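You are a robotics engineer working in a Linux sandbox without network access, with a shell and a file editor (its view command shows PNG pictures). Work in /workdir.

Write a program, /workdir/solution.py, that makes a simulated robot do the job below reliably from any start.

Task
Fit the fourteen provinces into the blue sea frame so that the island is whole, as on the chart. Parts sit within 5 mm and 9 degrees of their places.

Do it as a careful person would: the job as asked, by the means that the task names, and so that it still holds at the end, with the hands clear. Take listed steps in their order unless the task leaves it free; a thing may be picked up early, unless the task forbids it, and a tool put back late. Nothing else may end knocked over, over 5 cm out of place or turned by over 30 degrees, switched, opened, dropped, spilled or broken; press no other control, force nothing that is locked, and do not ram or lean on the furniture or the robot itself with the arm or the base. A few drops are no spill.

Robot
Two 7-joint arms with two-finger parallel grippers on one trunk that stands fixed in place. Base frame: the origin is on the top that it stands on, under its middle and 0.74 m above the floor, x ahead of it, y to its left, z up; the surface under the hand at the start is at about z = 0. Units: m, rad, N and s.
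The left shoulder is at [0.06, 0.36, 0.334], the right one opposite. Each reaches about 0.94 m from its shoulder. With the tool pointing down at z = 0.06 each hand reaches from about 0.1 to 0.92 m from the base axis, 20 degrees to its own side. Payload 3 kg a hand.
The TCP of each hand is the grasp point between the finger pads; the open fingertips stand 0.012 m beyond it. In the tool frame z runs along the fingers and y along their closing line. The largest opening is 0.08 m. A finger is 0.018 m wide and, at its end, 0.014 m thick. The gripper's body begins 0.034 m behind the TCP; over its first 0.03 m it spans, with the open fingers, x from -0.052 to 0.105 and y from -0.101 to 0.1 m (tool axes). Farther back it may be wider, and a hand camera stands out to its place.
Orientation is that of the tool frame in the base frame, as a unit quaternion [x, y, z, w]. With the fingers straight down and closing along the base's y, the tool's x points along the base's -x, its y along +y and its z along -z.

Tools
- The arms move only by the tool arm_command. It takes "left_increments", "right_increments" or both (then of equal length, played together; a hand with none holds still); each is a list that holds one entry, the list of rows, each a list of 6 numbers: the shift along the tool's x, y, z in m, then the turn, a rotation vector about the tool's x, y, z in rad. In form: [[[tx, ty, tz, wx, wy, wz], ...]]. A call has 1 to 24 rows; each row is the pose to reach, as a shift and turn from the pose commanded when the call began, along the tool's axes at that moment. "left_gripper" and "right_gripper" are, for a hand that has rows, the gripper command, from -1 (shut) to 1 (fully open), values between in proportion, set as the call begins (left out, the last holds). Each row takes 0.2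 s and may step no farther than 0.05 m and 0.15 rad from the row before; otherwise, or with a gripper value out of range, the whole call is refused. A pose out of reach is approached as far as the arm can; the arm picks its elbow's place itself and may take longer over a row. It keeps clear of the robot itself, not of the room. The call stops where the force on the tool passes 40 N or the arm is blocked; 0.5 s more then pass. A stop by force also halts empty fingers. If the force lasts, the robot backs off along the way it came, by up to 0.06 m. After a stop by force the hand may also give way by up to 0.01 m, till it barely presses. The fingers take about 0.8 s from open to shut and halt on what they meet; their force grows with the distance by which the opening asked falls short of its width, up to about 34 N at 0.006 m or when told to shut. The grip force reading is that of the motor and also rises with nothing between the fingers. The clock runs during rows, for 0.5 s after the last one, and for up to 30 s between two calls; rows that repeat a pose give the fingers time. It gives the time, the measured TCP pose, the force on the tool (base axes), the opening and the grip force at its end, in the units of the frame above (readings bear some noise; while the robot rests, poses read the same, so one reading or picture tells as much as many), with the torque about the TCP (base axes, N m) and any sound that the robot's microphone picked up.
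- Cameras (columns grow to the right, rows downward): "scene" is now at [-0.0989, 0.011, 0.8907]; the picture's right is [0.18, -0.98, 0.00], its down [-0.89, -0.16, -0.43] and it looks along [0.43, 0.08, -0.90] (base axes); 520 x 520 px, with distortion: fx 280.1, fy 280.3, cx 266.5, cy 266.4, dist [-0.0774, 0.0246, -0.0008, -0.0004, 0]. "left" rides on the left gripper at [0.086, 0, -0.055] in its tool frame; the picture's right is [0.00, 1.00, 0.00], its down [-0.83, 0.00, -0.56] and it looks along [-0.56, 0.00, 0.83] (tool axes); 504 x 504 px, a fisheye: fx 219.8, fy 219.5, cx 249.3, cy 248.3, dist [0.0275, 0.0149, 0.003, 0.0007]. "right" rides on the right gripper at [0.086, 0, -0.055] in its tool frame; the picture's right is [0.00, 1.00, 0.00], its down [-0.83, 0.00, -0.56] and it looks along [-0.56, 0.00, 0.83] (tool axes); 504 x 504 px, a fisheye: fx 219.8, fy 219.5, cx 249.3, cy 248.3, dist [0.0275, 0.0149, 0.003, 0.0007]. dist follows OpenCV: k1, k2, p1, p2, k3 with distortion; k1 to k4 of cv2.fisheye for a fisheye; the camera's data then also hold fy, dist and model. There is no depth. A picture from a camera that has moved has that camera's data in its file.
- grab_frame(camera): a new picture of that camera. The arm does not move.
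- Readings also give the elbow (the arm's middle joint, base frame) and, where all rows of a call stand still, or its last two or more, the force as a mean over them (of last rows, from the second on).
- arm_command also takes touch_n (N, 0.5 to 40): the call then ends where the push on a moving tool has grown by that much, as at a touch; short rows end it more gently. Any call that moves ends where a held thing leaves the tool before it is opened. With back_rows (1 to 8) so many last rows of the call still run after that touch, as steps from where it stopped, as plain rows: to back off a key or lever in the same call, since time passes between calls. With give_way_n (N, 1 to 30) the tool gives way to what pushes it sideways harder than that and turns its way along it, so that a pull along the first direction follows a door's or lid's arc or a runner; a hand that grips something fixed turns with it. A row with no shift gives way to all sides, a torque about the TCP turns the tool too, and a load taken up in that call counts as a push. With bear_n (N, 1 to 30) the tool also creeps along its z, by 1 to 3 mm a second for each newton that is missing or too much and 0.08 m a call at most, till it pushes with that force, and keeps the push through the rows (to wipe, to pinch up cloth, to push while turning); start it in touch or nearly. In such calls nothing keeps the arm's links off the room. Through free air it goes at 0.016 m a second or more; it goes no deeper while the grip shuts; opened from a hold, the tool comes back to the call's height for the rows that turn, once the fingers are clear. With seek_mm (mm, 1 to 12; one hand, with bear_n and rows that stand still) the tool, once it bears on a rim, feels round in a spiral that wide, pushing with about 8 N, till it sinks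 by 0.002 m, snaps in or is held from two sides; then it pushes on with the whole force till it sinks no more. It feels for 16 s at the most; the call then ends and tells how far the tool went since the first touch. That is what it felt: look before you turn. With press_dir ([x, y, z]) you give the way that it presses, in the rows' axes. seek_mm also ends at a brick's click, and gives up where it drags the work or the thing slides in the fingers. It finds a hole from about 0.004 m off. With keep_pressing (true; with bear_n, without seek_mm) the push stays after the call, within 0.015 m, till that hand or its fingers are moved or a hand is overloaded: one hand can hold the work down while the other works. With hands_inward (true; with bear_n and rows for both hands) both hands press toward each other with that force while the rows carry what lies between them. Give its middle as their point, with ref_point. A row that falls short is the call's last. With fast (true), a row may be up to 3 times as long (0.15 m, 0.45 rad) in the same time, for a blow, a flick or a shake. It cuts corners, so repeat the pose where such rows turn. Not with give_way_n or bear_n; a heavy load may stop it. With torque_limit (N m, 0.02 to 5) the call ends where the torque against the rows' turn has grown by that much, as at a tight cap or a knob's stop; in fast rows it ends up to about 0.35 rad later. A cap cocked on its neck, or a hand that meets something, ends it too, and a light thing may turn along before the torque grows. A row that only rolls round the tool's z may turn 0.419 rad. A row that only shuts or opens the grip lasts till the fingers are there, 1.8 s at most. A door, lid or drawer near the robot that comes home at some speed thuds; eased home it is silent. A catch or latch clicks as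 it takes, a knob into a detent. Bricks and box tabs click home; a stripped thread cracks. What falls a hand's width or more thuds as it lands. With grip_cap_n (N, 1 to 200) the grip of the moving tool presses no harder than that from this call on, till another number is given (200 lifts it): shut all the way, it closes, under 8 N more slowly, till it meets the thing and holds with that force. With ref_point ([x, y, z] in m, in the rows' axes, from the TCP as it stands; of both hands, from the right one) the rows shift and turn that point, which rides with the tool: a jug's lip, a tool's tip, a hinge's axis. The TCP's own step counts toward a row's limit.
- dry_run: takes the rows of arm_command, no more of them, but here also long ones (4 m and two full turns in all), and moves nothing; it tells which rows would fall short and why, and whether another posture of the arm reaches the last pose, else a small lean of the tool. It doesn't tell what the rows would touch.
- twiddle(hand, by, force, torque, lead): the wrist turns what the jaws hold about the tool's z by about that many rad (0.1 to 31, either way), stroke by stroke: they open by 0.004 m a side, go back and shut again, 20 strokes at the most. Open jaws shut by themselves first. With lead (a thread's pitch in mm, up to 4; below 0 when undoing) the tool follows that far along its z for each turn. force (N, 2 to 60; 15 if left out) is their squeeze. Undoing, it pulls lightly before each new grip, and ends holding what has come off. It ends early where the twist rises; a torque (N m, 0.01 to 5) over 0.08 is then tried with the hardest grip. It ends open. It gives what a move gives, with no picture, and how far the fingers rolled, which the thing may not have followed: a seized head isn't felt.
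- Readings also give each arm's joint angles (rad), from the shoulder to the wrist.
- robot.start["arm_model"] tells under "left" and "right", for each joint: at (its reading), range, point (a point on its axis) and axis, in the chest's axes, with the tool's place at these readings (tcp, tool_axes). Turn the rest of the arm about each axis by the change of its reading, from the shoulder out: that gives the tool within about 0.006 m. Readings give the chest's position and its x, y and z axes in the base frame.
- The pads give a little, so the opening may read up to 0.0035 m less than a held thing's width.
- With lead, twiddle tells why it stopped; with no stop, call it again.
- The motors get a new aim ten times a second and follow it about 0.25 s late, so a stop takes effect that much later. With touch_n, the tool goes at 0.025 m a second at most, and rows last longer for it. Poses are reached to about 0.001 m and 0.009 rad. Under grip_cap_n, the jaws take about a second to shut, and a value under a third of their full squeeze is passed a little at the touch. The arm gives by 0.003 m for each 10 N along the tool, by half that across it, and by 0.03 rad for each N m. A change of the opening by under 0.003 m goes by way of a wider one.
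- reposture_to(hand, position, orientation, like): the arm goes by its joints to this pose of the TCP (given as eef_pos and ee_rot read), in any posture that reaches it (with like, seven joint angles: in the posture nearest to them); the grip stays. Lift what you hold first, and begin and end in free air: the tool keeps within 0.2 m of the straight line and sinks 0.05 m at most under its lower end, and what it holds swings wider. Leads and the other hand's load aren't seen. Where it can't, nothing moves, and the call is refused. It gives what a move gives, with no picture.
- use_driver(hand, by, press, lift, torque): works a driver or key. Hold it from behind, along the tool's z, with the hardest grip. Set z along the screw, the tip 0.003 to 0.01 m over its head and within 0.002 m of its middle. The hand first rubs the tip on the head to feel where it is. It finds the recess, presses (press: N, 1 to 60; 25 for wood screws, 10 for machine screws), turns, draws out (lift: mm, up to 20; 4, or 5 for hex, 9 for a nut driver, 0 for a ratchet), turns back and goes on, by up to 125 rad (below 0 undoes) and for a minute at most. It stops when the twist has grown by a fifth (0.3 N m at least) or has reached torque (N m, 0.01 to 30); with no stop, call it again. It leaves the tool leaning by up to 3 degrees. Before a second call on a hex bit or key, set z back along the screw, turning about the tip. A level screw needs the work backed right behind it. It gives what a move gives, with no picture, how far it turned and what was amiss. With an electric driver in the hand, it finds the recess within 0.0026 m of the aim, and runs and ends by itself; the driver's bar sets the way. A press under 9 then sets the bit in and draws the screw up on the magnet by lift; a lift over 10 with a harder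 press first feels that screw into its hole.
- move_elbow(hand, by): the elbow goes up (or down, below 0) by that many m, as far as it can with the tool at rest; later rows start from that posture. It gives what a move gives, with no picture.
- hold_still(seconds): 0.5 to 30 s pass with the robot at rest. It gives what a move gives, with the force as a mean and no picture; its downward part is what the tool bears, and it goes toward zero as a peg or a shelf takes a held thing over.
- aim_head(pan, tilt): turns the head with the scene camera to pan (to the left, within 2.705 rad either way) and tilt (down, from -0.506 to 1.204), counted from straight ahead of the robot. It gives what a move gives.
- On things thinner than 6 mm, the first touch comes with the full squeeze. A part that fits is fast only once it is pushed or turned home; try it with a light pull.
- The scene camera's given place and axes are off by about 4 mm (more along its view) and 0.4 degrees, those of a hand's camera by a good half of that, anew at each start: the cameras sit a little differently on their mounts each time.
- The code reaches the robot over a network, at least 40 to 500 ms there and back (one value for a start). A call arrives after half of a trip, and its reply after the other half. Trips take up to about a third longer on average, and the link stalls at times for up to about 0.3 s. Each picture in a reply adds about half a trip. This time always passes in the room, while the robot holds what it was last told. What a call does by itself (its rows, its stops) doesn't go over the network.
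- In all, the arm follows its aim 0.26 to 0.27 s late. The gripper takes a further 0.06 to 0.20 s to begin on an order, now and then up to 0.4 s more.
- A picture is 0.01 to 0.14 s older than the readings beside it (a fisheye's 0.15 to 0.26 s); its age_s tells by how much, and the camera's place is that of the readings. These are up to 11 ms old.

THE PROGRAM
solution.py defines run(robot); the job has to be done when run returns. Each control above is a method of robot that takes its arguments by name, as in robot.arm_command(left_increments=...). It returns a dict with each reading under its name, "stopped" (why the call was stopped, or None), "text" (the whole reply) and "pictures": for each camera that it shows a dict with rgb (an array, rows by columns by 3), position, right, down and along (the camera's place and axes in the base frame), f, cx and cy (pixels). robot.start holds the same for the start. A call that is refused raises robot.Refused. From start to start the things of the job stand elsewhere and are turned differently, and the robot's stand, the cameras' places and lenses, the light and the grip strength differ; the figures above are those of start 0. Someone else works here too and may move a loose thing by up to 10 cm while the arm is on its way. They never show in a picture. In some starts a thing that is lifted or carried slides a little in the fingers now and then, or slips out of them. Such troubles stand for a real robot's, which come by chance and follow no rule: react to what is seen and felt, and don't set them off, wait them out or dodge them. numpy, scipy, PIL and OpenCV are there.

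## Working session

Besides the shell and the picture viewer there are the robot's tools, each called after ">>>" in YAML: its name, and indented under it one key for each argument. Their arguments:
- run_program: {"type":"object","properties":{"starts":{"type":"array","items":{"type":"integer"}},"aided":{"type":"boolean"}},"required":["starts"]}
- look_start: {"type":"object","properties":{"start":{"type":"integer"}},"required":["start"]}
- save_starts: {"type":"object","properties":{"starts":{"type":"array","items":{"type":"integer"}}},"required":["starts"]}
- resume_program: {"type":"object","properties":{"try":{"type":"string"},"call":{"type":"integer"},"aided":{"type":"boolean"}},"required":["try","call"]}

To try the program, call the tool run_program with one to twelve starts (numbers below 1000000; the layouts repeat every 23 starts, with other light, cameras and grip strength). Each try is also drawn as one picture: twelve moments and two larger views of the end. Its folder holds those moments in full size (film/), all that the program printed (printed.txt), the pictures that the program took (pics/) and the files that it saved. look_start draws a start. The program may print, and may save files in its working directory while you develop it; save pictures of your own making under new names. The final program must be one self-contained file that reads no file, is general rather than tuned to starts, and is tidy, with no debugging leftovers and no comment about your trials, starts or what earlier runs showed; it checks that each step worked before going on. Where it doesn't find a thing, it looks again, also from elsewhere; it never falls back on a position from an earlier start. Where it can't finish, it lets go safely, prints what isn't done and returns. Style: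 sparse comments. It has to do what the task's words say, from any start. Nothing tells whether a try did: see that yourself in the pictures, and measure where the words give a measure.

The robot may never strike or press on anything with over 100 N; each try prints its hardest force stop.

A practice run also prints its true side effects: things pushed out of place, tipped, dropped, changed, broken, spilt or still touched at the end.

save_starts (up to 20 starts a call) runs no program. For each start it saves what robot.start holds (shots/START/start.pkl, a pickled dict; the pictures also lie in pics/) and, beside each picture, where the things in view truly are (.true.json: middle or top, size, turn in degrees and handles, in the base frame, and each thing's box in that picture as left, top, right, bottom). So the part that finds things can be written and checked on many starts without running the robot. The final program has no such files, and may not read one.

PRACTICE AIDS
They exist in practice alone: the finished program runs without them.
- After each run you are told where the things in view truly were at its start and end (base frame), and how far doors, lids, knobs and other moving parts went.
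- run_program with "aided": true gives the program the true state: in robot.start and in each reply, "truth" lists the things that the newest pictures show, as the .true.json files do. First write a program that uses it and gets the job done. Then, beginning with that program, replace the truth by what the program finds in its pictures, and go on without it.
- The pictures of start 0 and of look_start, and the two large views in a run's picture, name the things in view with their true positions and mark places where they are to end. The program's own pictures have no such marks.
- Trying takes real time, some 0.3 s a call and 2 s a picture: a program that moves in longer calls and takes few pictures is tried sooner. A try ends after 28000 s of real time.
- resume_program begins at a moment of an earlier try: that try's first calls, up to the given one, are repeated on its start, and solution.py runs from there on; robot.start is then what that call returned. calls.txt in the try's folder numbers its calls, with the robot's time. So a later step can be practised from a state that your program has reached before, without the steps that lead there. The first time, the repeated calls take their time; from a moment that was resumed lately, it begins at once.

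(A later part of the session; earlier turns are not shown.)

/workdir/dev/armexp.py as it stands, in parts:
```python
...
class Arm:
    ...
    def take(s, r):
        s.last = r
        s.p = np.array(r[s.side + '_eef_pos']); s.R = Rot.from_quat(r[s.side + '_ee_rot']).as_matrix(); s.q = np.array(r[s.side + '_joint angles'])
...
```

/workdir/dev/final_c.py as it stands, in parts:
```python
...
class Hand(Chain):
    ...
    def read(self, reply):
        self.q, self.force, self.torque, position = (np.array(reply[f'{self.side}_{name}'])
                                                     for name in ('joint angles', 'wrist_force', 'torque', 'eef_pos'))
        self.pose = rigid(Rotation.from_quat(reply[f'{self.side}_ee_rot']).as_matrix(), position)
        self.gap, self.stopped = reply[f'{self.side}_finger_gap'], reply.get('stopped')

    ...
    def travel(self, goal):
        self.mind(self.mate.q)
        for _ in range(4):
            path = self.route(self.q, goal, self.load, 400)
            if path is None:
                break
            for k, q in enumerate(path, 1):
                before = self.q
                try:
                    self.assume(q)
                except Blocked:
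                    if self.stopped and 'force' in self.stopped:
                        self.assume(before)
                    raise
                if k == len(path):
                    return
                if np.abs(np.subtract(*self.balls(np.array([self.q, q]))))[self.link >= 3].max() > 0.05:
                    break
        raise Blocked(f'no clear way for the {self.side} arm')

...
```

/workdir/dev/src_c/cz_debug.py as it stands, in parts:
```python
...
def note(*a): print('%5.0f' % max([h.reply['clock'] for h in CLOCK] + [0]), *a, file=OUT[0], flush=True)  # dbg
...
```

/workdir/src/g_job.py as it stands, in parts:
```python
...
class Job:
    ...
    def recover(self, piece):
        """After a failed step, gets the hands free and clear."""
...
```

```bash
cd /workdir; sed -n 900,1500p solution.py
```

```text
    for yaw in np.arange(4) * np.pi / 2:
        edge, coast = (outline @ spin(UP, yaw)[:2, :2] for outline in SEA)
        (x, inner), outer = coast[coast[:, 1].argmax()], edge[:, 1].max()
        grips += [grip_at(yaw + turn, 0, sign * x, sign * (inner + outer) / 2, TRAY - RIM + 0.002, outer - inner, 0)
                  for turn, sign in ((0, 1), (np.pi, -1))]
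    return grips


# Each set is tried unless an earlier one has given a plan below its cost.
EXACT_GRIPS = [(knob_grips([0]), 2.5), (knob_grips([-0.25, 0.3]), 4.5),
               (knob_grips([-0.25, 0.5, 0.7], 0.004), np.inf)]
ANY_GRIPS = [(grips, 5) for grips, _ in EXACT_GRIPS] + [(knob_grips([-0.45], 0.005), 5),
                                                        (knob_grips([-0.58], 0.009, 0.006), np.inf)]

HOVER, CARRY, HOPELESS = 0.04, 0.05, 21
Plan = namedtuple('Plan', 'cost hand grip first last goal')


def carried(T):
    """A piece's pose at carrying height."""
    return level(*T[:2, 3], CARRY + PLATE, yaw_of(T))


def on_table(T):
    return T[2, 3] < PLATE + 0.001


class Job:
    def __init__(self, robot):
        self.room = Room()
        self.hands = [Hand(robot, side, self.room) for side in ('left', 'right')]
        self.hands[0].mate, self.hands[1].mate = self.hands[::-1]
        self.pieces = [Piece(*province) for province in PROVINCES]
        self.tray = Tray(self.pieces)
        self.frame, self.table, self.chart_score = None, None, 0.45
        self.rng = np.random.default_rng(0)

    def loose(self):
        return [piece for piece in self.pieces if piece.seat is None]

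    def able(self):
        return [hand for hand in self.hands if hand.calibrated]

    def known(self, but=None):
        """The pieces that have been seen, with their poses."""
        return [(piece, piece.pose if piece.seat is None else self.frame @ piece.seat)
                for piece in self.pieces if piece is not but and piece.pose is not None]

    def knobs(self, but=None):
        return np.reshape([T[:3, 3] + (KNOB - 0.005) * T[:3, 2] for _, T in self.known(but)], (-1, 3))

    def map_room(self, but=None):
        self.room.frame, self.room.knobs = self.frame, self.knobs(but)

    def is_free(self, points, margin, but):
        """Whether points on the table are that far from the frame and from the other pieces."""
        taken = [apply(T, scale * piece.points)[:, :2] for piece, T in self.known(but) for scale in (0.4, 1)]
        near = cdist(points[:, :2], np.vstack([np.zeros((0, 2)), *taken])).min(1, initial=1)
        return ~on_frame(self.frame, points, margin) & (near > margin)

    # Seeing

    def look_at(self, point, height, yaws=ALL_YAWS[::2], hands=None):
        """A view of a point, or None if no arm gets there."""
        point = np.array([point[0], point[1], 0])
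        options = [(*hand.vantage(point, height, yaws), hand) for hand in hands or self.hands]
        cost, q, hand = min(options, key=lambda option: option[0])
        if q is None:
            return None
        try:
            hand.mate.park()
            hand.travel(q)
        except Blocked as trouble:
            return None
        return hand.look()

    def views_of(self, spot):
        return filter(None, (self.look_at(spot, 0.2, side + grid(1.2, 0.4)) for side in (0, np.pi)))

    def take_in(self, view):
        """Adds what a view shows of the chart, the frame and the loose pieces on the table."""
        if self.chart_score < 0.62:
            chart, score = find_chart(view)
            if score > self.chart_score:
                self.room.chart, self.chart_score = chart, score
                self.room.wall = chart[0, 3] + CHART_DEPTH + CHART_HALF_WIDTH * abs(chart[0, 0])
        if self.frame is None:
            self.frame = find_frame(view)
        for colour in {piece.colour for piece in self.loose() if piece.trust < 0.55}:
            kinds = [piece for piece in self.pieces if piece.colour == colour]
            for spot in view.spots(colour, PLATE):
                if self.room.chart is not None and self.room.distance(spot) < 0:
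                    continue
                if self.frame is not None and on_frame(self.frame, spot):
                    continue
                piece, T, trust = recognise(view, kinds, spot)
                if trust > piece.trust and piece.seat is None:
                    piece.pose, piece.trust = T, trust

    def survey(self, wanted, yaws):
        """Looks over the table till the frame, the chart and the wanted pieces are known."""
        rows = ((0.36, (0.25, 0.52, 0.8, 0, -0.22, -0.45)), (0.17, (-0.55, -0.14, 0.14, 0.58, 0.85)),
                (0.55, (0.8, 0.5, 0.2, -0.1, -0.4)))
        for point in ((x, y) for x, ys in rows for y in ys):
            if self.frame is not None and self.room.chart is not None and all(p.trust > 0.3 for p in wanted):
                return
            if self.frame is None or abs(point[1] - self.frame[1, 3]) < 0.6:
                view = self.look_at(point, 0.4 if point[0] > 0.3 else 0.3, yaws)
                if view:
                    self.take_in(view)

    def find_stray(self, view, piece, spot):
        """Looks around a spot for a piece that may lie aslant or on top of others."""
        T, score = view.match(piece, turned(level(*spot[:2], RIM + 0.005, 0), np.pi, 0.12), 0.12)
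        T, score, share = find_aslant(view, piece, T)
        twin = any(other.colour == piece.colour and other.trust and apart(T, pose)[0] < 0.02
                   for other, pose in self.known(piece))
        if score > 0.55 and share > 0.35 and not twin and self.room.distance(T[:3, 3]) > 0:
            piece.pose, piece.trust = T, 0.35

    def find_near(self, piece, spot):
        """Looks at a spot from two sides; returns whether the piece was found."""
        for view in self.views_of(spot):
            self.take_in(view)
            if not piece.trust:
                self.find_stray(view, piece, spot)
            if piece.trust:
                return True
        return False

    def find_overturned(self, piece, spot):
        """Returns whether the piece is found face down on the table near a spot."""
        if views := list(self.views_of(spot)):
            T, score = find_face_down(views, piece, spot)
            if score > 0.45 and not on_frame(self.frame, T[:3, 3]) and self.room.distance(T[:3, 3]) > 0:
                piece.pose, piece.trust = T, 0.35
        return piece.trust > 0

    def find(self, piece):
        """Looks for a piece near its last pose, on the frame, all over the table, on the others, and face down."""
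        likely = [T[:3, 3] for T in (piece.pose, self.frame) if T is not None]
        if not any(self.find_near(piece, spot) for spot in likely):
            self.survey([piece], ALL_YAWS[::2])
        ys = np.linspace(self.room.span[0] + 0.2, self.room.span[1] - 0.2, 5)
        spots = sorted(product((0.15, 0.35, 0.55), ys, [0]), key=lambda spot: np.linalg.norm(spot - likely[0]))
        return (piece.trust or any(self.find_near(piece, other.pose[:3, 3]) for other in self.loose() if other.trust)
                or any(self.find_overturned(piece, spot) for spot in likely[:1] + spots))

    def calibrate(self, hand):
        """Finds the errors of a hand's camera from views of the frame from four sides."""
        for height in (0.16, 0.2, 0.18):
            views = [self.look_at(self.frame[:3, 3], height, side + grid(0.6, 0.3), [hand])
                     for side in np.arange(-1, 3) * np.pi / 2]
            if any(views):
                errors, frame, share = calibrate([view for view in views if view], self.frame)
                if share > 0.72:
                    hand.errors, hand.calibrated, self.frame = errors, True, frame
                    return

    def track_frame(self, view):
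        """Updates the frame's pose, and the view's height and tilt; returns how far the corners have moved."""
        T, share = fit([view], FRAME, self.frame)
        if share < 0.5:
            other = view.match(FRAME, turned(self.frame, 0.8, 0.04), 0.13)[0]
            T, share = max((T, share), fit([view], FRAME, other), key=lambda result: result[1])
        if share < 0.25:
            raise Blocked('the frame is not in view')
        T = view.level_by(FRAME, T)
        distance, turn = apart(T, self.frame)
        self.frame = T
        return distance + 0.17 * turn

    def locate(self, view, piece):
        """Updates a loose piece's pose from a near view; returns how far it has moved."""
        T, score = view.match(piece, turned(level(*piece.pose[:2, 3], PLATE, yaw_of(piece.pose)), 0.12, 0.06), 0.02)
        T, share = fit([view], piece, T)
        found = score > 0.25 and share > 0.7 and not on_frame(self.frame, T[:3, 3])
        if not found:
            T, score, share = find_aslant(view, piece, piece.pose)
            found = score > 0.55 and share > 0.35
        if not found:
            piece.trust = 0
            self.take_in(view)
            raise Blocked('it is not where it was')
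        (distance, turn), piece.pose = apart(T, piece.pose), T
        return distance + 0.04 * turn

    def measure_load(self, hand, view, piece):
        """Updates the held piece's pose in the fingers."""
        expected = hand.pose @ hand.load
        jaws = level(0, 0, 0.014, np.arctan2(-hand.load[1, 0], hand.load[1, 1]))
        slid, turning = [0.002, 0.002, 0.002, 0, 0.05, 0.05], [0.002, 0.002, 0, 0, 0, 0.05]
        T, share = fit([view], piece, expected, slid, jaws)
        if share < 0.6:
            other = view.match(piece, turned(expected, 0.6, 0.05), 0.008)[0]
            T, share = max((T, share), fit([view], piece, other, slid, jaws), key=lambda result: result[1])
        D = inv(expected) @ T
        if abs(D[2, 3]) < 0.001 and tilt_of(D) < 0.045:
            T, share = fit([view], piece, expected @ level(*D[:2, 3], 0, yaw_of(D)), turning)
        if share < 0.3 or not hand.holds():
            raise Blocked('it is not in the fingers as it should be')
        hand.load = inv(hand.pose) @ T

    def watch(self, hand, piece):
        """Measures the frame and the held piece in one picture; returns how far the frame has moved."""
        view = hand.look()
        moved = self.track_frame(view)
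        self.measure_load(hand, view, piece)
        return moved

    def seat_in(self, view, piece):
        """Where in the frame a view shows a placed piece, and the score."""
        T, score = view.match(piece, turned(self.frame @ piece.seat, 0.16, 0.04), 0.007)
        T = fit([view], piece, T, [0.001, 0.001, 0, 0, 0, 0.02], reaches=(3, 2))[0]
        return inv(self.frame) @ T, score

    def unseat(self, piece):
        piece.pose, piece.trust, piece.seat = self.frame @ piece.seat, 0, None

    def check_seat(self, view, piece):
        """Updates the seats around a piece just let go; one that is not flat shows away from where it was put."""
        self.track_frame(view)
        for other in self.pieces:
            if other.seat is not None and apart(other.home, piece.home)[0] < 0.08:
                T, score = self.seat_in(view, other)
                if score > 0.45 and apart(T, other.seat)[0] < 0.0033:
                    other.seat = T
                elif other is piece:
                    self.unseat(piece)
        if piece.seat is None:
            raise Blocked('it does not lie flat in its place')

    def inspect(self):
        """Looks at the island from two sides; a piece that is not flat in its place counts as loose again."""
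        sights = {piece: [] for piece in self.pieces if piece.seat is not None}
        for side in (0, np.pi):
            view = self.look_at(self.frame[:3, 3], 0.22, side + grid(1.2, 0.3), self.able())
            if view:
                self.track_frame(view)
                for piece in sights:
                    sights[piece].append(self.seat_in(view, piece))
        for piece, found in sights.items():
            seats = [T for T, score in found if score > max(0.35, 0.6 * max(score for _, score in found))]
            errors = [apart(T, piece.home) for T in seats]
            flat = seats and apart(seats[0], seats[-1])[0] < 0.0033
            if found and not (flat and (np.mean(errors, 0) < [0.0046, 0.14]).all()):
                self.unseat(piece)

    # Planning

    def plans(self, start, goals, grips, hands, failed=()):
        """For each grip that brings a thing from start to one of the goals, the best way to do so."""
        for hand in hands:
            hand.mind(PARK)
            usable = [(grip, *first) for grip, first in zip(grips, hand.choices([start @ grip.pose for grip in grips]))
                      if len(first[0])] if grips else []
            for goal in goals if usable else []:
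                lasts = hand.choices([goal @ grip.pose for grip, _, _ in usable])
                for (grip, first, first_cost), (last, last_cost) in zip(usable, lasts):
                    if len(last):
                        cost = ((first_cost + 0.3 * hand.effort(first, hand.q))[:, None] + last_cost
                                + hand.effort(first[:, None], last))
                        i, j = np.unravel_index(cost.argmin(), cost.shape)
                        doubt = sum(3 for other, pose in failed if other is hand and apart(pose, grip.pose)[1] < 0.4)
                        yield Plan(cost.min() + grip.cost + doubt, hand, grip, first[i], last[j], goal)

    def proved(self, plan, start, sliding):
        """The plan with the posture that hovers over the start as its first; None if a part of the way is not clear."""
        hand, grip = plan.hand, plan.grip.pose

        def follow(q, A, B):
            return None if q is None else hand.hover(q, A @ grip, B @ grip, -0.002)
        over = follow(plan.first, start, raised(start, HOVER))
        if sliding:
            ends = [follow(follow(plan.first, start, plan.goal), plan.goal, raised(plan.goal, HOVER))]
        else:
            ends = [follow(plan.first, start, carried(start)), follow(plan.last, plan.goal, carried(plan.goal))]
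        if all(q is not None for q in [over, *ends]) and (sliding or hand.route(*ends, inv(grip), 16)):
            return plan._replace(first=over)
        return None

    def plan(self, start, goals, grip_sets, hands, failed=(), sliding=False):
        """The best plan, or None."""
        best = None
        for grips, good in grip_sets:
            plans = sorted(self.plans(start, goals, grips, hands, failed), key=lambda plan: plan.cost)
            for plan in plans[:200 if sliding else 16]:
                if plan.cost > (best.cost if best else HOPELESS):
                    break
                best = self.proved(plan, start, sliding) or best
            if best and best.cost < good:
                break
        return best

    def free_spots(self, piece):
        """A few places in the open to set a piece down, among those where the pieces lay."""
        spots = np.array([(x, y, PLATE) for x in np.arange(0.1, 0.6, 0.02) for y in np.arange(-0.6, 1, 0.02)])
        spots = spots[self.is_free(spots, PIECE_RADIUS + 0.015, piece) & (self.table.find_simplex(spots[:, :2]) >= 0)]
        feet = cdist(spots, [hand.foot for hand in self.hands] + [np.zeros(3)])
        cost = (10 * np.maximum(0.26 - feet, 0).sum(1) + 10 * np.maximum(0.13 - self.room.distance(spots), 0)
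                + 5 * np.maximum(feet - 0.8, 0).sum(1) + np.linalg.norm(spots - self.frame[:3, 3], axis=1))
        chosen = []
        for spot in spots[np.argsort(cost)]:
            if len(chosen) < 3 and all(np.linalg.norm(spot - other) > 0.12 for other in chosen):
                chosen.append(spot)
        return [level(*spot, yaw_of(piece.pose) + turn) for spot in chosen for turn in np.arange(4) * np.pi / 2]

    def dragging_plan(self, piece):
        """A plan to draw a piece a little toward the open, by its knob or else by its plate."""
        grip_sets = ANY_GRIPS + [(plate_presses(piece), np.inf)]
        for reach in (0.04, 0.025, 0.012):
            goals = [level(*reach * spin(UP, yaw)[:, 0], 0) @ piece.pose for yaw in ALL_YAWS]
            goals = sorted(goals, key=lambda T: self.crowding(T[None, :3, 3]) - 0.3 * T[0, 3])[:7]
            goals = [T for T in goals if self.is_free(apply(T, piece.points), 0.005, piece).all()][:2]
            if plan := self.plan(piece.pose, goals, grip_sets, self.hands, piece.failed, sliding=True):
                return plan
        return None

    def tipping_plan(self, piece):
        """How to tip a face-down piece past upright, or else to take it to where that can be done.

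        Gives level axes at the piece, how these are tipped, and the plan with its hovering postures.
        """
        start = level(*piece.pose[:2, 3], PLATE, np.arctan2(piece.pose[1, 2], piece.pose[0, 2]))
        outline = apply(inv(start) @ piece.pose, piece.points - PLATE / 2 * UP)
        for R in spin([0, -1, 0], [tilt_of(piece.pose) - np.pi / 2 + 0.45, 0]):
            tipped = rigid(R, [0, 0, 0.002 - PLATE - (outline @ R[2]).min()])
            goals = [spot @ tipped for spot in self.free_spots(piece)]
            plans = self.plans(start, goals, side_grips(outline), self.hands, piece.failed)
            for plan in sorted(plans, key=lambda plan: plan.cost)[:30]:
                ends = [plan.hand.hover(q, T @ plan.grip.pose, raised(T @ plan.grip.pose, 0.07), -0.002)
                        for q, T in ((plan.first, start), (plan.last, plan.goal))]
                if all(q is not None for q in ends) and plan.hand.route(*ends, None, 16):
                    return start, tipped, plan._replace(first=ends[0], last=ends[1])
        raise Blocked('it lies face down out of reach')

    # Handling

    def approach(self, plan):
        plan.hand.mate.park()
        plan.hand.fingers(plan.grip.width + FINGER_ROOM)
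        plan.hand.travel(plan.first)

    def grasp(self, hand, T, grip):
        """Goes down on a thing at pose T, and shuts the fingers."""
        goal = T @ grip.pose
        hand.posture_at(goal, -0.003)
        hand.shift(rigid(goal[:3, :3], goal[:3, 3] + 0.022 * T[:3, 2]))
        if not hand.move(rigid(goal[:3, :3], goal[:3, 3] + 0.004 * T[:3, 2]), touch_n=5):
            raise Blocked('the fingers met something')
        hand.shift(goal)
        hand.fingers(0)
        if grip.width and not 0.65 < hand.gap / grip.width < 1.14:
            raise Blocked('the fingers missed it')

    def release(self, hand):
        hand.load = None
        hand.fingers(max(hand.gap + 0.0015, 2 * KNOB_RADIUS) + FINGER_ROOM)
        hand.rise(CARRY + 0.022)

    def close_in(self, piece, plan):
        """Hovers over a piece till a near view confirms its pose."""
        self.approach(plan)
        for _ in range(3):
            if self.locate(plan.hand.look(), piece) < 0.006:
                break
            plan.hand.shift(raised(piece.pose @ plan.grip.pose, HOVER))

    def pick(self, piece, plan):
        hand = plan.hand
        self.close_in(piece, plan)
        self.grasp(hand, piece.pose, plan.grip)
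        hand.load = inv(hand.pose) @ piece.pose
        hand.put(raised(piece.pose, 0.012))
        hand.put(carried(piece.pose))
        if not hand.holds():
            raise Blocked('it stayed behind')

    def drag(self, start, plan):
        """Slides a thing over the table; returns its new pose."""
        hand = plan.hand
        self.grasp(hand, start, plan.grip)
        bearing = {'touch_n': 25} if plan.grip.width else {'bear_n': 4, 'press_dir': (-hand.pose[2, :3]).tolist()}
        hand.move(plan.goal @ plan.grip.pose, 0.005, **bearing)
        T = hand.pose @ inv(plan.grip.pose)
        self.release(hand)
        return level(*T[:2, 3], start[2, 3], yaw_of(T))

    def carry(self, hand, goal):
        """Takes the load to carrying height over a pose."""
        hand.mind(hand.mate.q)
        low, high = goal @ inv(hand.load), carried(goal) @ inv(hand.load)
        (postures, costs), = hand.choices([low], least=-0.004)
        for q in postures[np.argsort(costs + hand.effort(postures, hand.q))[:8]]:
            over = hand.hover(q, low, high, -0.006)
            if over is not None and hand.route(hand.q, over, hand.load, 60):
                return hand.travel(over)
        raise Blocked(f'the {hand.side} arm cannot take it there')

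    def set_down(self, hand, piece):
        """Lowers the load till it touches, and lets go."""
        for _ in range(3):
            if not hand.move(raised(hand.pose, PLATE - 0.004 - (hand.pose @ hand.load)[2, 3]), 0.004, touch_n=3):
                break
        piece.pose, piece.trust = hand.pose @ hand.load, 0.5
        self.release(hand)

    def turn_over(self, piece):
        """Takes a face-down piece by its sides, and sets it on edge so that it tips onto its back."""
        piece.trust = 0
        if not self.find_overturned(piece, piece.pose[:3, 3]):
            raise Blocked('it is not where it was')
        start, tipped, plan = self.tipping_plan(piece)
        hand = plan.hand
        piece.failed.append((hand, plan.grip.pose))
        self.approach(plan)
        self.grasp(hand, start, plan.grip)
        hand.load = inv(tipped @ plan.grip.pose)
        hand.shift(raised(hand.pose, 0.07))
        hand.travel(plan.last, tipping=True)
        self.set_down(hand, piece)
        piece.trust, piece.failed = 0, []

    def miss(self, hand, piece, force, torque):
        """The step in the piece's axes (x, y, turn) that takes it off the rim on which it bears."""
        lever = np.cross(UP, torque + np.cross([0, 0, 0.022], force)) / max(force[2], 3)
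        spot = apply(inv(hand.load), hand.pose[:3, :3].T @ lever) * [1, 1, 0]
        k = np.argmax(unit(piece.points) @ spot)
        inward = np.cross(UP, piece.tangents[k])
        sure = min(np.linalg.norm(spot) / np.linalg.norm(piece.points[k]), 1)
        return 0.0007 * sure * np.r_[inward[:2], np.cross(piece.points[k], inward)[2] / 0.04 ** 2]

    def enter(self, hand, piece, entry):
        """Gets the piece down between its neighbours; where it lands on a rim, it is moved away from that."""
        offset = np.zeros(3)
        for _ in range(12):
            aim = entry @ level(*offset[:2], 0, offset[2])
            hand.put(raised(self.frame @ aim, PLATE + 0.003))
            if self.watch(hand, piece) > 0.01:
                raise Blocked('the frame has moved')
            hand.put(raised(self.frame @ aim, PLATE + 0.001))
            force, torque = hand.force, hand.torque
            if all(hand.put(raised(self.frame @ aim, height)) < 0.0014 for height in (PLATE - 0.0022, PLATE - 0.0042)):
                return
            D = inv(self.frame @ entry) @ hand.pose @ hand.load
            step = self.miss(hand, piece, hand.force - force, hand.torque - torque)
            offset = 0.8 * np.r_[D[:2, 3], yaw_of(D)] + step + self.rng.normal(0, [0.00015, 0.00015, 0.005])
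        raise Blocked('it does not go in')

    def insert(self, hand, piece):
        for _ in range(3):
            self.carry(hand, self.frame @ piece.home)
            if self.watch(hand, piece) < 0.01:
                break
            self.map_room(piece)
        entry, seat = self.tray.way_in(piece)
        self.enter(hand, piece, entry)
        hand.put(raised(self.frame @ seat, 0.002))
        short = hand.put(raised(self.frame @ seat, -0.0007))
        if short > 0.0037:
            raise Blocked('it does not go down')
        D = inv(self.frame) @ hand.pose @ hand.load
        piece.seat = level(*D[:2, 3], piece.home[2, 3], yaw_of(D))
        self.release(hand)
        self.check_seat(hand.look(), piece)

    def draw_out(self, piece, plan):
        self.close_in(piece, plan)
        piece.pose = self.drag(piece.pose, plan)
        self.locate(plan.hand.look(), piece)

    def next_plan(self, piece):
        """The plan for a piece, and its kind: 'fit' it, or first 'drag' or 'carry' it to where it is easier to take."""
        direct = self.plan(piece.pose, [self.frame @ piece.home], EXACT_GRIPS, self.able(), piece.failed)
        if direct and direct.cost < 6 + 4 * piece.detours:
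            return direct, 'fit'
        slide = self.crowding(piece.pose[None, :3, 3]) > 0 and self.dragging_plan(piece)
        spots = [T for T in self.free_spots(piece) if max(np.divide(apart(T, piece.pose), (0.05, 0.5))) > 1]
        detour = slide or self.plan(piece.pose, spots, ANY_GRIPS, self.hands, piece.failed)
        if detour and (not direct or detour.cost + 1.5 < direct.cost):
            return detour, 'drag' if slide else 'carry'
        if not direct:
            piece.trust = 0
            raise Blocked('it is out of reach')
        return direct, 'fit'

    def bring(self, piece):
        """One go at a piece."""
        self.map_room(piece)
        if piece.pose[2, 2] < 0:
            return self.turn_over(piece)
        plan, kind = self.next_plan(piece)
        piece.failed.append((plan.hand, plan.grip.pose))
        if kind == 'drag':
            self.draw_out(piece, plan)
        elif kind == 'fit':
            self.pick(piece, plan)
            self.insert(plan.hand, piece)
        else:
            self.pick(piece, plan)
            self.carry(plan.hand, plan.goal)
            self.set_down(plan.hand, piece)
            piece.detours += 1
        piece.failed.clear()

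    def recover(self, piece):
        """After a failed step, gets the hands free and clear."""
        for hand in self.hands:
            if hand.holds():
                hand.rise(hand.pose[2, 3] + CARRY + PLATE - (hand.pose @ hand.load)[2, 3])
                for spot in self.free_spots(piece) + [piece.pose] * int(on_table(piece.pose)):
                    with suppress(Blocked):
                        if hand.holds():
                            self.carry(hand, spot)
                        break
            if hand.holds():
                self.set_down(hand, piece)
            elif hand.load is not None:
                piece.pose, piece.trust = level(*(hand.pose @ hand.load)[:2, 3], PLATE, 0), 0
            if hand.opening == 0:
                self.release(hand)
            hand.rise(CARRY + 0.022)

    def place(self, piece):
        """Up to eight goes at a piece; what has failed makes way for other grips and postures."""
        for failures in (piece.failed, *(hand.unreached for hand in self.hands)):
            failures.clear()
        for _ in range(8):
            if piece.seat is not None or not (piece.trust or self.find(piece)):
                return
            try:
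                self.bring(piece)
            except Blocked as trouble:
                print(f'The {piece.name} province needs another go: {trouble}.')
                self.recover(piece)

    def crowding(self, points):
        """By how much any of some points is too near to the arms' feet or the mast."""
        return (np.array([0.17, 0.17, 0.12]) - cdist(points, [hand.foot for hand in self.hands] + [np.zeros(3)])).max()

    def free_frame(self):
        """Where places in the frame are too near to the robot, draws it a little toward the open, by its rim."""
        places = np.array([piece.home[:3, 3] for piece in self.pieces])
        if self.crowding(apply(self.frame, places)) < 0.018:
            return

        def cost(T):
            pushed = np.maximum(PIECE_RADIUS - cdist(apply(T, FRAME.points), self.knobs()).min(0), 0).sum()
            return max(self.crowding(apply(T, places)), 0) + 0.3 * pushed + 0.1 * apart(T, self.frame)[0]
        shifts = [level(x, y, 0, 0) for x, y in product(grid(0.04, 0.005), repeat=2) if np.hypot(x, y) < 0.04]
        self.map_room()
        goal = min((T @ self.frame for T in shifts), key=cost)
        plan = self.plan(self.frame, [goal], [(rim_grips(), np.inf)], self.hands, sliding=True)
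        if plan:
            self.approach(plan)
            self.track_frame(plan.hand.look())
            self.frame = self.drag(self.frame, plan)
            self.track_frame(plan.hand.look())

    def prepare(self):
        for hand in self.hands:
            hand.fingers(2 * KNOB_RADIUS + FINGER_ROOM)
            hand.rise(0.36)
        for hand in self.hands:
            self.take_in(hand.look())
        self.survey(self.pieces, grid(0.5, 0.5))
        self.survey([], ALL_YAWS[::2])
        if self.frame is None or self.room.chart is None:
            raise Blocked('the frame and the chart are not both to be seen')
        things = np.vstack([self.knobs()[:, :2], apply(self.frame, np.c_[SEA[0], np.zeros(4)])[:, :2]])
        self.table = Delaunay(things)
        self.room.span = things[:, 1].min() - 0.15, things[:, 1].max() + 0.15
        self.room.wall = max(self.room.wall, things[:, 0].max() + PIECE_RADIUS)
        for hand in sorted(self.hands, key=lambda hand: np.abs(hand.q - PARK).max() < 0.3):
            self.calibrate(hand)
        try:
            self.free_frame()
        except Blocked as trouble:
            self.recover(None)

    def work(self):
        self.prepare()
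        for _ in range(3):
            for piece in self.loose():
                self.place(piece)
            self.inspect()
            if not self.loose():
                break


def run(robot):
    job = Job(robot)
    for step in (job.work, *(hand.park for hand in job.hands)):
        try:
            step()
        except (Blocked, robot.Refused) as trouble:
            print('Stopped:', trouble)
    for piece in job.loose():
        print(f'Not done: the {piece.name} province is not in its place.')
```

```bash
cd /workdir; cat dev/tidy.py; grep -n "as trouble" -A2 src/*.py; grep -n "return np.mean(\[volume" -B3 -A2 src/ey_over.py; cat src/a_head.py; head -5 src/c_geom.py; tail -5 src/b_model.py; cat dev/chk.py
```

```text
import ast,re,sys
src=re.sub(r'\n{4,}','\n\n\n',sys.stdin.read()).rstrip('\n')+'\n'
lines=src.split('\n'); tree=ast.parse(src); out=[]; prev=None; at=0
for node in tree.body:
    start=node.lineno-1
    while start>0 and lines[start-1].startswith('#'): start-=1
    blanks=sum(1 for l in lines[at:start] if not l.strip())
    big=isinstance(node,(ast.FunctionDef,ast.ClassDef)) or isinstance(prev,(ast.FunctionDef,ast.ClassDef))
    out+=['']*(2 if big else min(blanks,1))+lines[start:node.end_lineno]
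    at,prev=node.end_lineno,node
src='\n'.join(out)+'\n'
for i,l in enumerate(out,1):
    if len(l)>120: print('long',i,len(l),l.strip()[:70],file=sys.stderr)
    if re.search(r'\b(note|LOG|TAG|CLOCK|JOB|OUT|pickle|dbg|truth|sabotage)\b|\.reply|\boff\(',l): print('debug',i,l,file=sys.stderr)
names={}
for n in ast.walk(ast.parse(src)):
    if isinstance(n,(ast.FunctionDef,ast.ClassDef)): names.setdefault(n.name,0)
    if isinstance(n,ast.Name): names[n.id]=names.get(n.id,0)+isinstance(n.ctx,ast.Load)
    if isinstance(n,ast.Attribute): names[n.attr]=names.get(n.attr,0)+isinstance(n.ctx,ast.Load)
    if isinstance(n,ast.alias): names.setdefault(n.asname or n.name,0)
print('unused',[k for k,v in names.items() if not v],file=sys.stderr)
sys.stdout.write(src)
src/g_job.py:60:        except Blocked as trouble:
src/g_job.py-61-            note('look_at blocked', trouble)  # dbg
src/g_job.py-62-            return None
--
src/g_job.py:561:            except Blocked as trouble:
src/g_job.py-562-                note('BLOCKED', trouble)  # dbg
src/g_job.py-563-                print(f'The {piece.name} province needs another go: {trouble}.')
--
src/g_job.py:609:        except Blocked as trouble:
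src/g_job.py-610-            note('BLOCKED', trouble)  # dbg
src/g_job.py-611-            self.recover(None)
--
src/g_job.py:630:        except (Blocked, robot.Refused) as trouble:
src/g_job.py-631-            print('Stopped:', trouble)
src/g_job.py-632-        finally:  # dbg
25-
26-    def mean_over(volume, points):
27-        cells = np.int32(np.round(points / step)) + [reach, reach, 0]
28:        return np.mean([volume[k, j:j - 2 * reach or None, i:i - 2 * reach or None] for i, j, k in cells], 0) / len(views)
29-    back, results = piece.points[::3] - PLATE * UP, []
30-    for rest, heading in product(face_down_poses(piece), np.arange(72) * np.pi / 36):
"""Fits the fourteen provinces of the island puzzle into the sea frame.

The hand cameras find the frame, the chart and the pieces by their outlines. Each piece is taken by its
knob, measured in the hand, and lowered into its place by touch; a piece that no single grip can bring
there is first slid or set down where it is easier to take.
"""
from collections import namedtuple
from contextlib import suppress
from itertools import permutations, product

import cv2
import numpy as np
from scipy.optimize import minimize
from scipy.spatial import ConvexHull, Delaunay
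from scipy.spatial.distance import cdist
from scipy.spatial.transform import Rotation

UP = np.array([0.0, 0.0, 1.0])


def unit(v):
    return v / np.maximum(np.linalg.norm(v, axis=-1, keepdims=True), 1e-12)
TINTS = {'wood': (0, 0), 'grey': (-0.24, 0.33), 'sea': (-0.64, 0.5), 'yellow': (-0.07, -0.39),
         'green': (-0.47, -0.15), 'pink': (0.11, 0.4), 'orange': (0.19, -0.29), 'purple': (0.04, 0.68),
         'red': (0.47, 0.15), 'teal': (-0.73, 0.24)}
COLOURS = list(TINTS)

# usage: chk.py "fx fy fyaw; x y yaw; ..." (14 pieces in the order of the truth list; mm, degrees)
exec(open('/workdir/dev/lib.py').read())
ORDER=['north-west yellow','northern green','north-east pink','western orange','western purple','inland red','inland teal','inland yellow','eastern green','south-west pink','southern orange','southern red','eastern purple','south-east teal']
for arg in sys.argv[1:]:
    rows=[list(map(float,r.split())) for r in arg.split(';')]
    F=level(rows[0][0]/1e3,rows[0][1]/1e3,0,np.radians(rows[0][2])); got=[];want=[]
    for n,r in zip(ORDER,rows[1:]):
        p=[p for p in PIECES if p.name==n][0]; o=p.outlines[0]; mid=(o.max(0)+o.min(0))/2
        want.append(apply(F@p.home,np.r_[mid,0])[:2]*1e3); got.append(r[:2])
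    d=(np.array(got)-want)@F[:2,:2]
    print('worst %.1f mm'%np.linalg.norm(d,axis=1).max(),' '.join('%.1f,%.1f'%tuple(v) for v in d))
```

```bash
cd /workdir; python3 - <<'E'
import re
def sub(f,a,b):
    s=open(f).read(); assert s.count(a)==1,(f,a,s.count(a)); open(f,'w').write(s.replace(a,b))
sub('src/g_job.py',"""        except Blocked as trouble:
            note('look_at blocked', trouble)  # dbg
            return None""","""        except Blocked:
            note('look_at blocked', __import__('sys').exc_info()[1])  # dbg
            return None""")
sub('src/g_job.py',"""            note('BLOCKED', trouble)  # dbg
            self.recover(None)""","""            note('BLOCKED', trouble)  # dbg
            print(f'The frame stays where it is: {trouble}.')
            self.recover(None)""")
sub('src/ey_over.py',"""        return np.mean([volume[k, j:j - 2 * reach or None, i:i - 2 * reach or None] for i, j, k in cells], 0) / len(views)
""","""        layers = [volume[k, j:j - 2 * reach or None, i:i - 2 * reach or None] for i, j, k in cells]
        return np.mean(layers, 0) / len(views)
""")
sub('src/a_head.py',"""there is first slid or set down where it is easier to take.
""","""there is first slid or set down where it is easier to take, and one that has fallen on its face is turned over.
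""")
E
./build.sh final; cp solution.py dev/final_d.py; rm -rf dev/src_d; cp -r src dev/src_d; sed -n 1,8p solution.py; python3 -m pyflakes solution.py 2>&1 | head; diff <(cat dev/final_c.py) solution.py | grep -c '^[<>]'
```

```text
1500 solution.py
"""Fits the fourteen provinces of the island puzzle into the sea frame.

The hand cameras find the frame, the chart and the pieces by their outlines. Each piece is taken by its
knob, measured in the hand, and lowered into its place by touch; a piece that no single grip can bring
there is first slid or set down where it is easier to take, and one that has fallen on its face is turned over.
"""
from collections import namedtuple
from contextlib import suppress
python3.13: No module named pyflakes
210unused ['run', '_']
```

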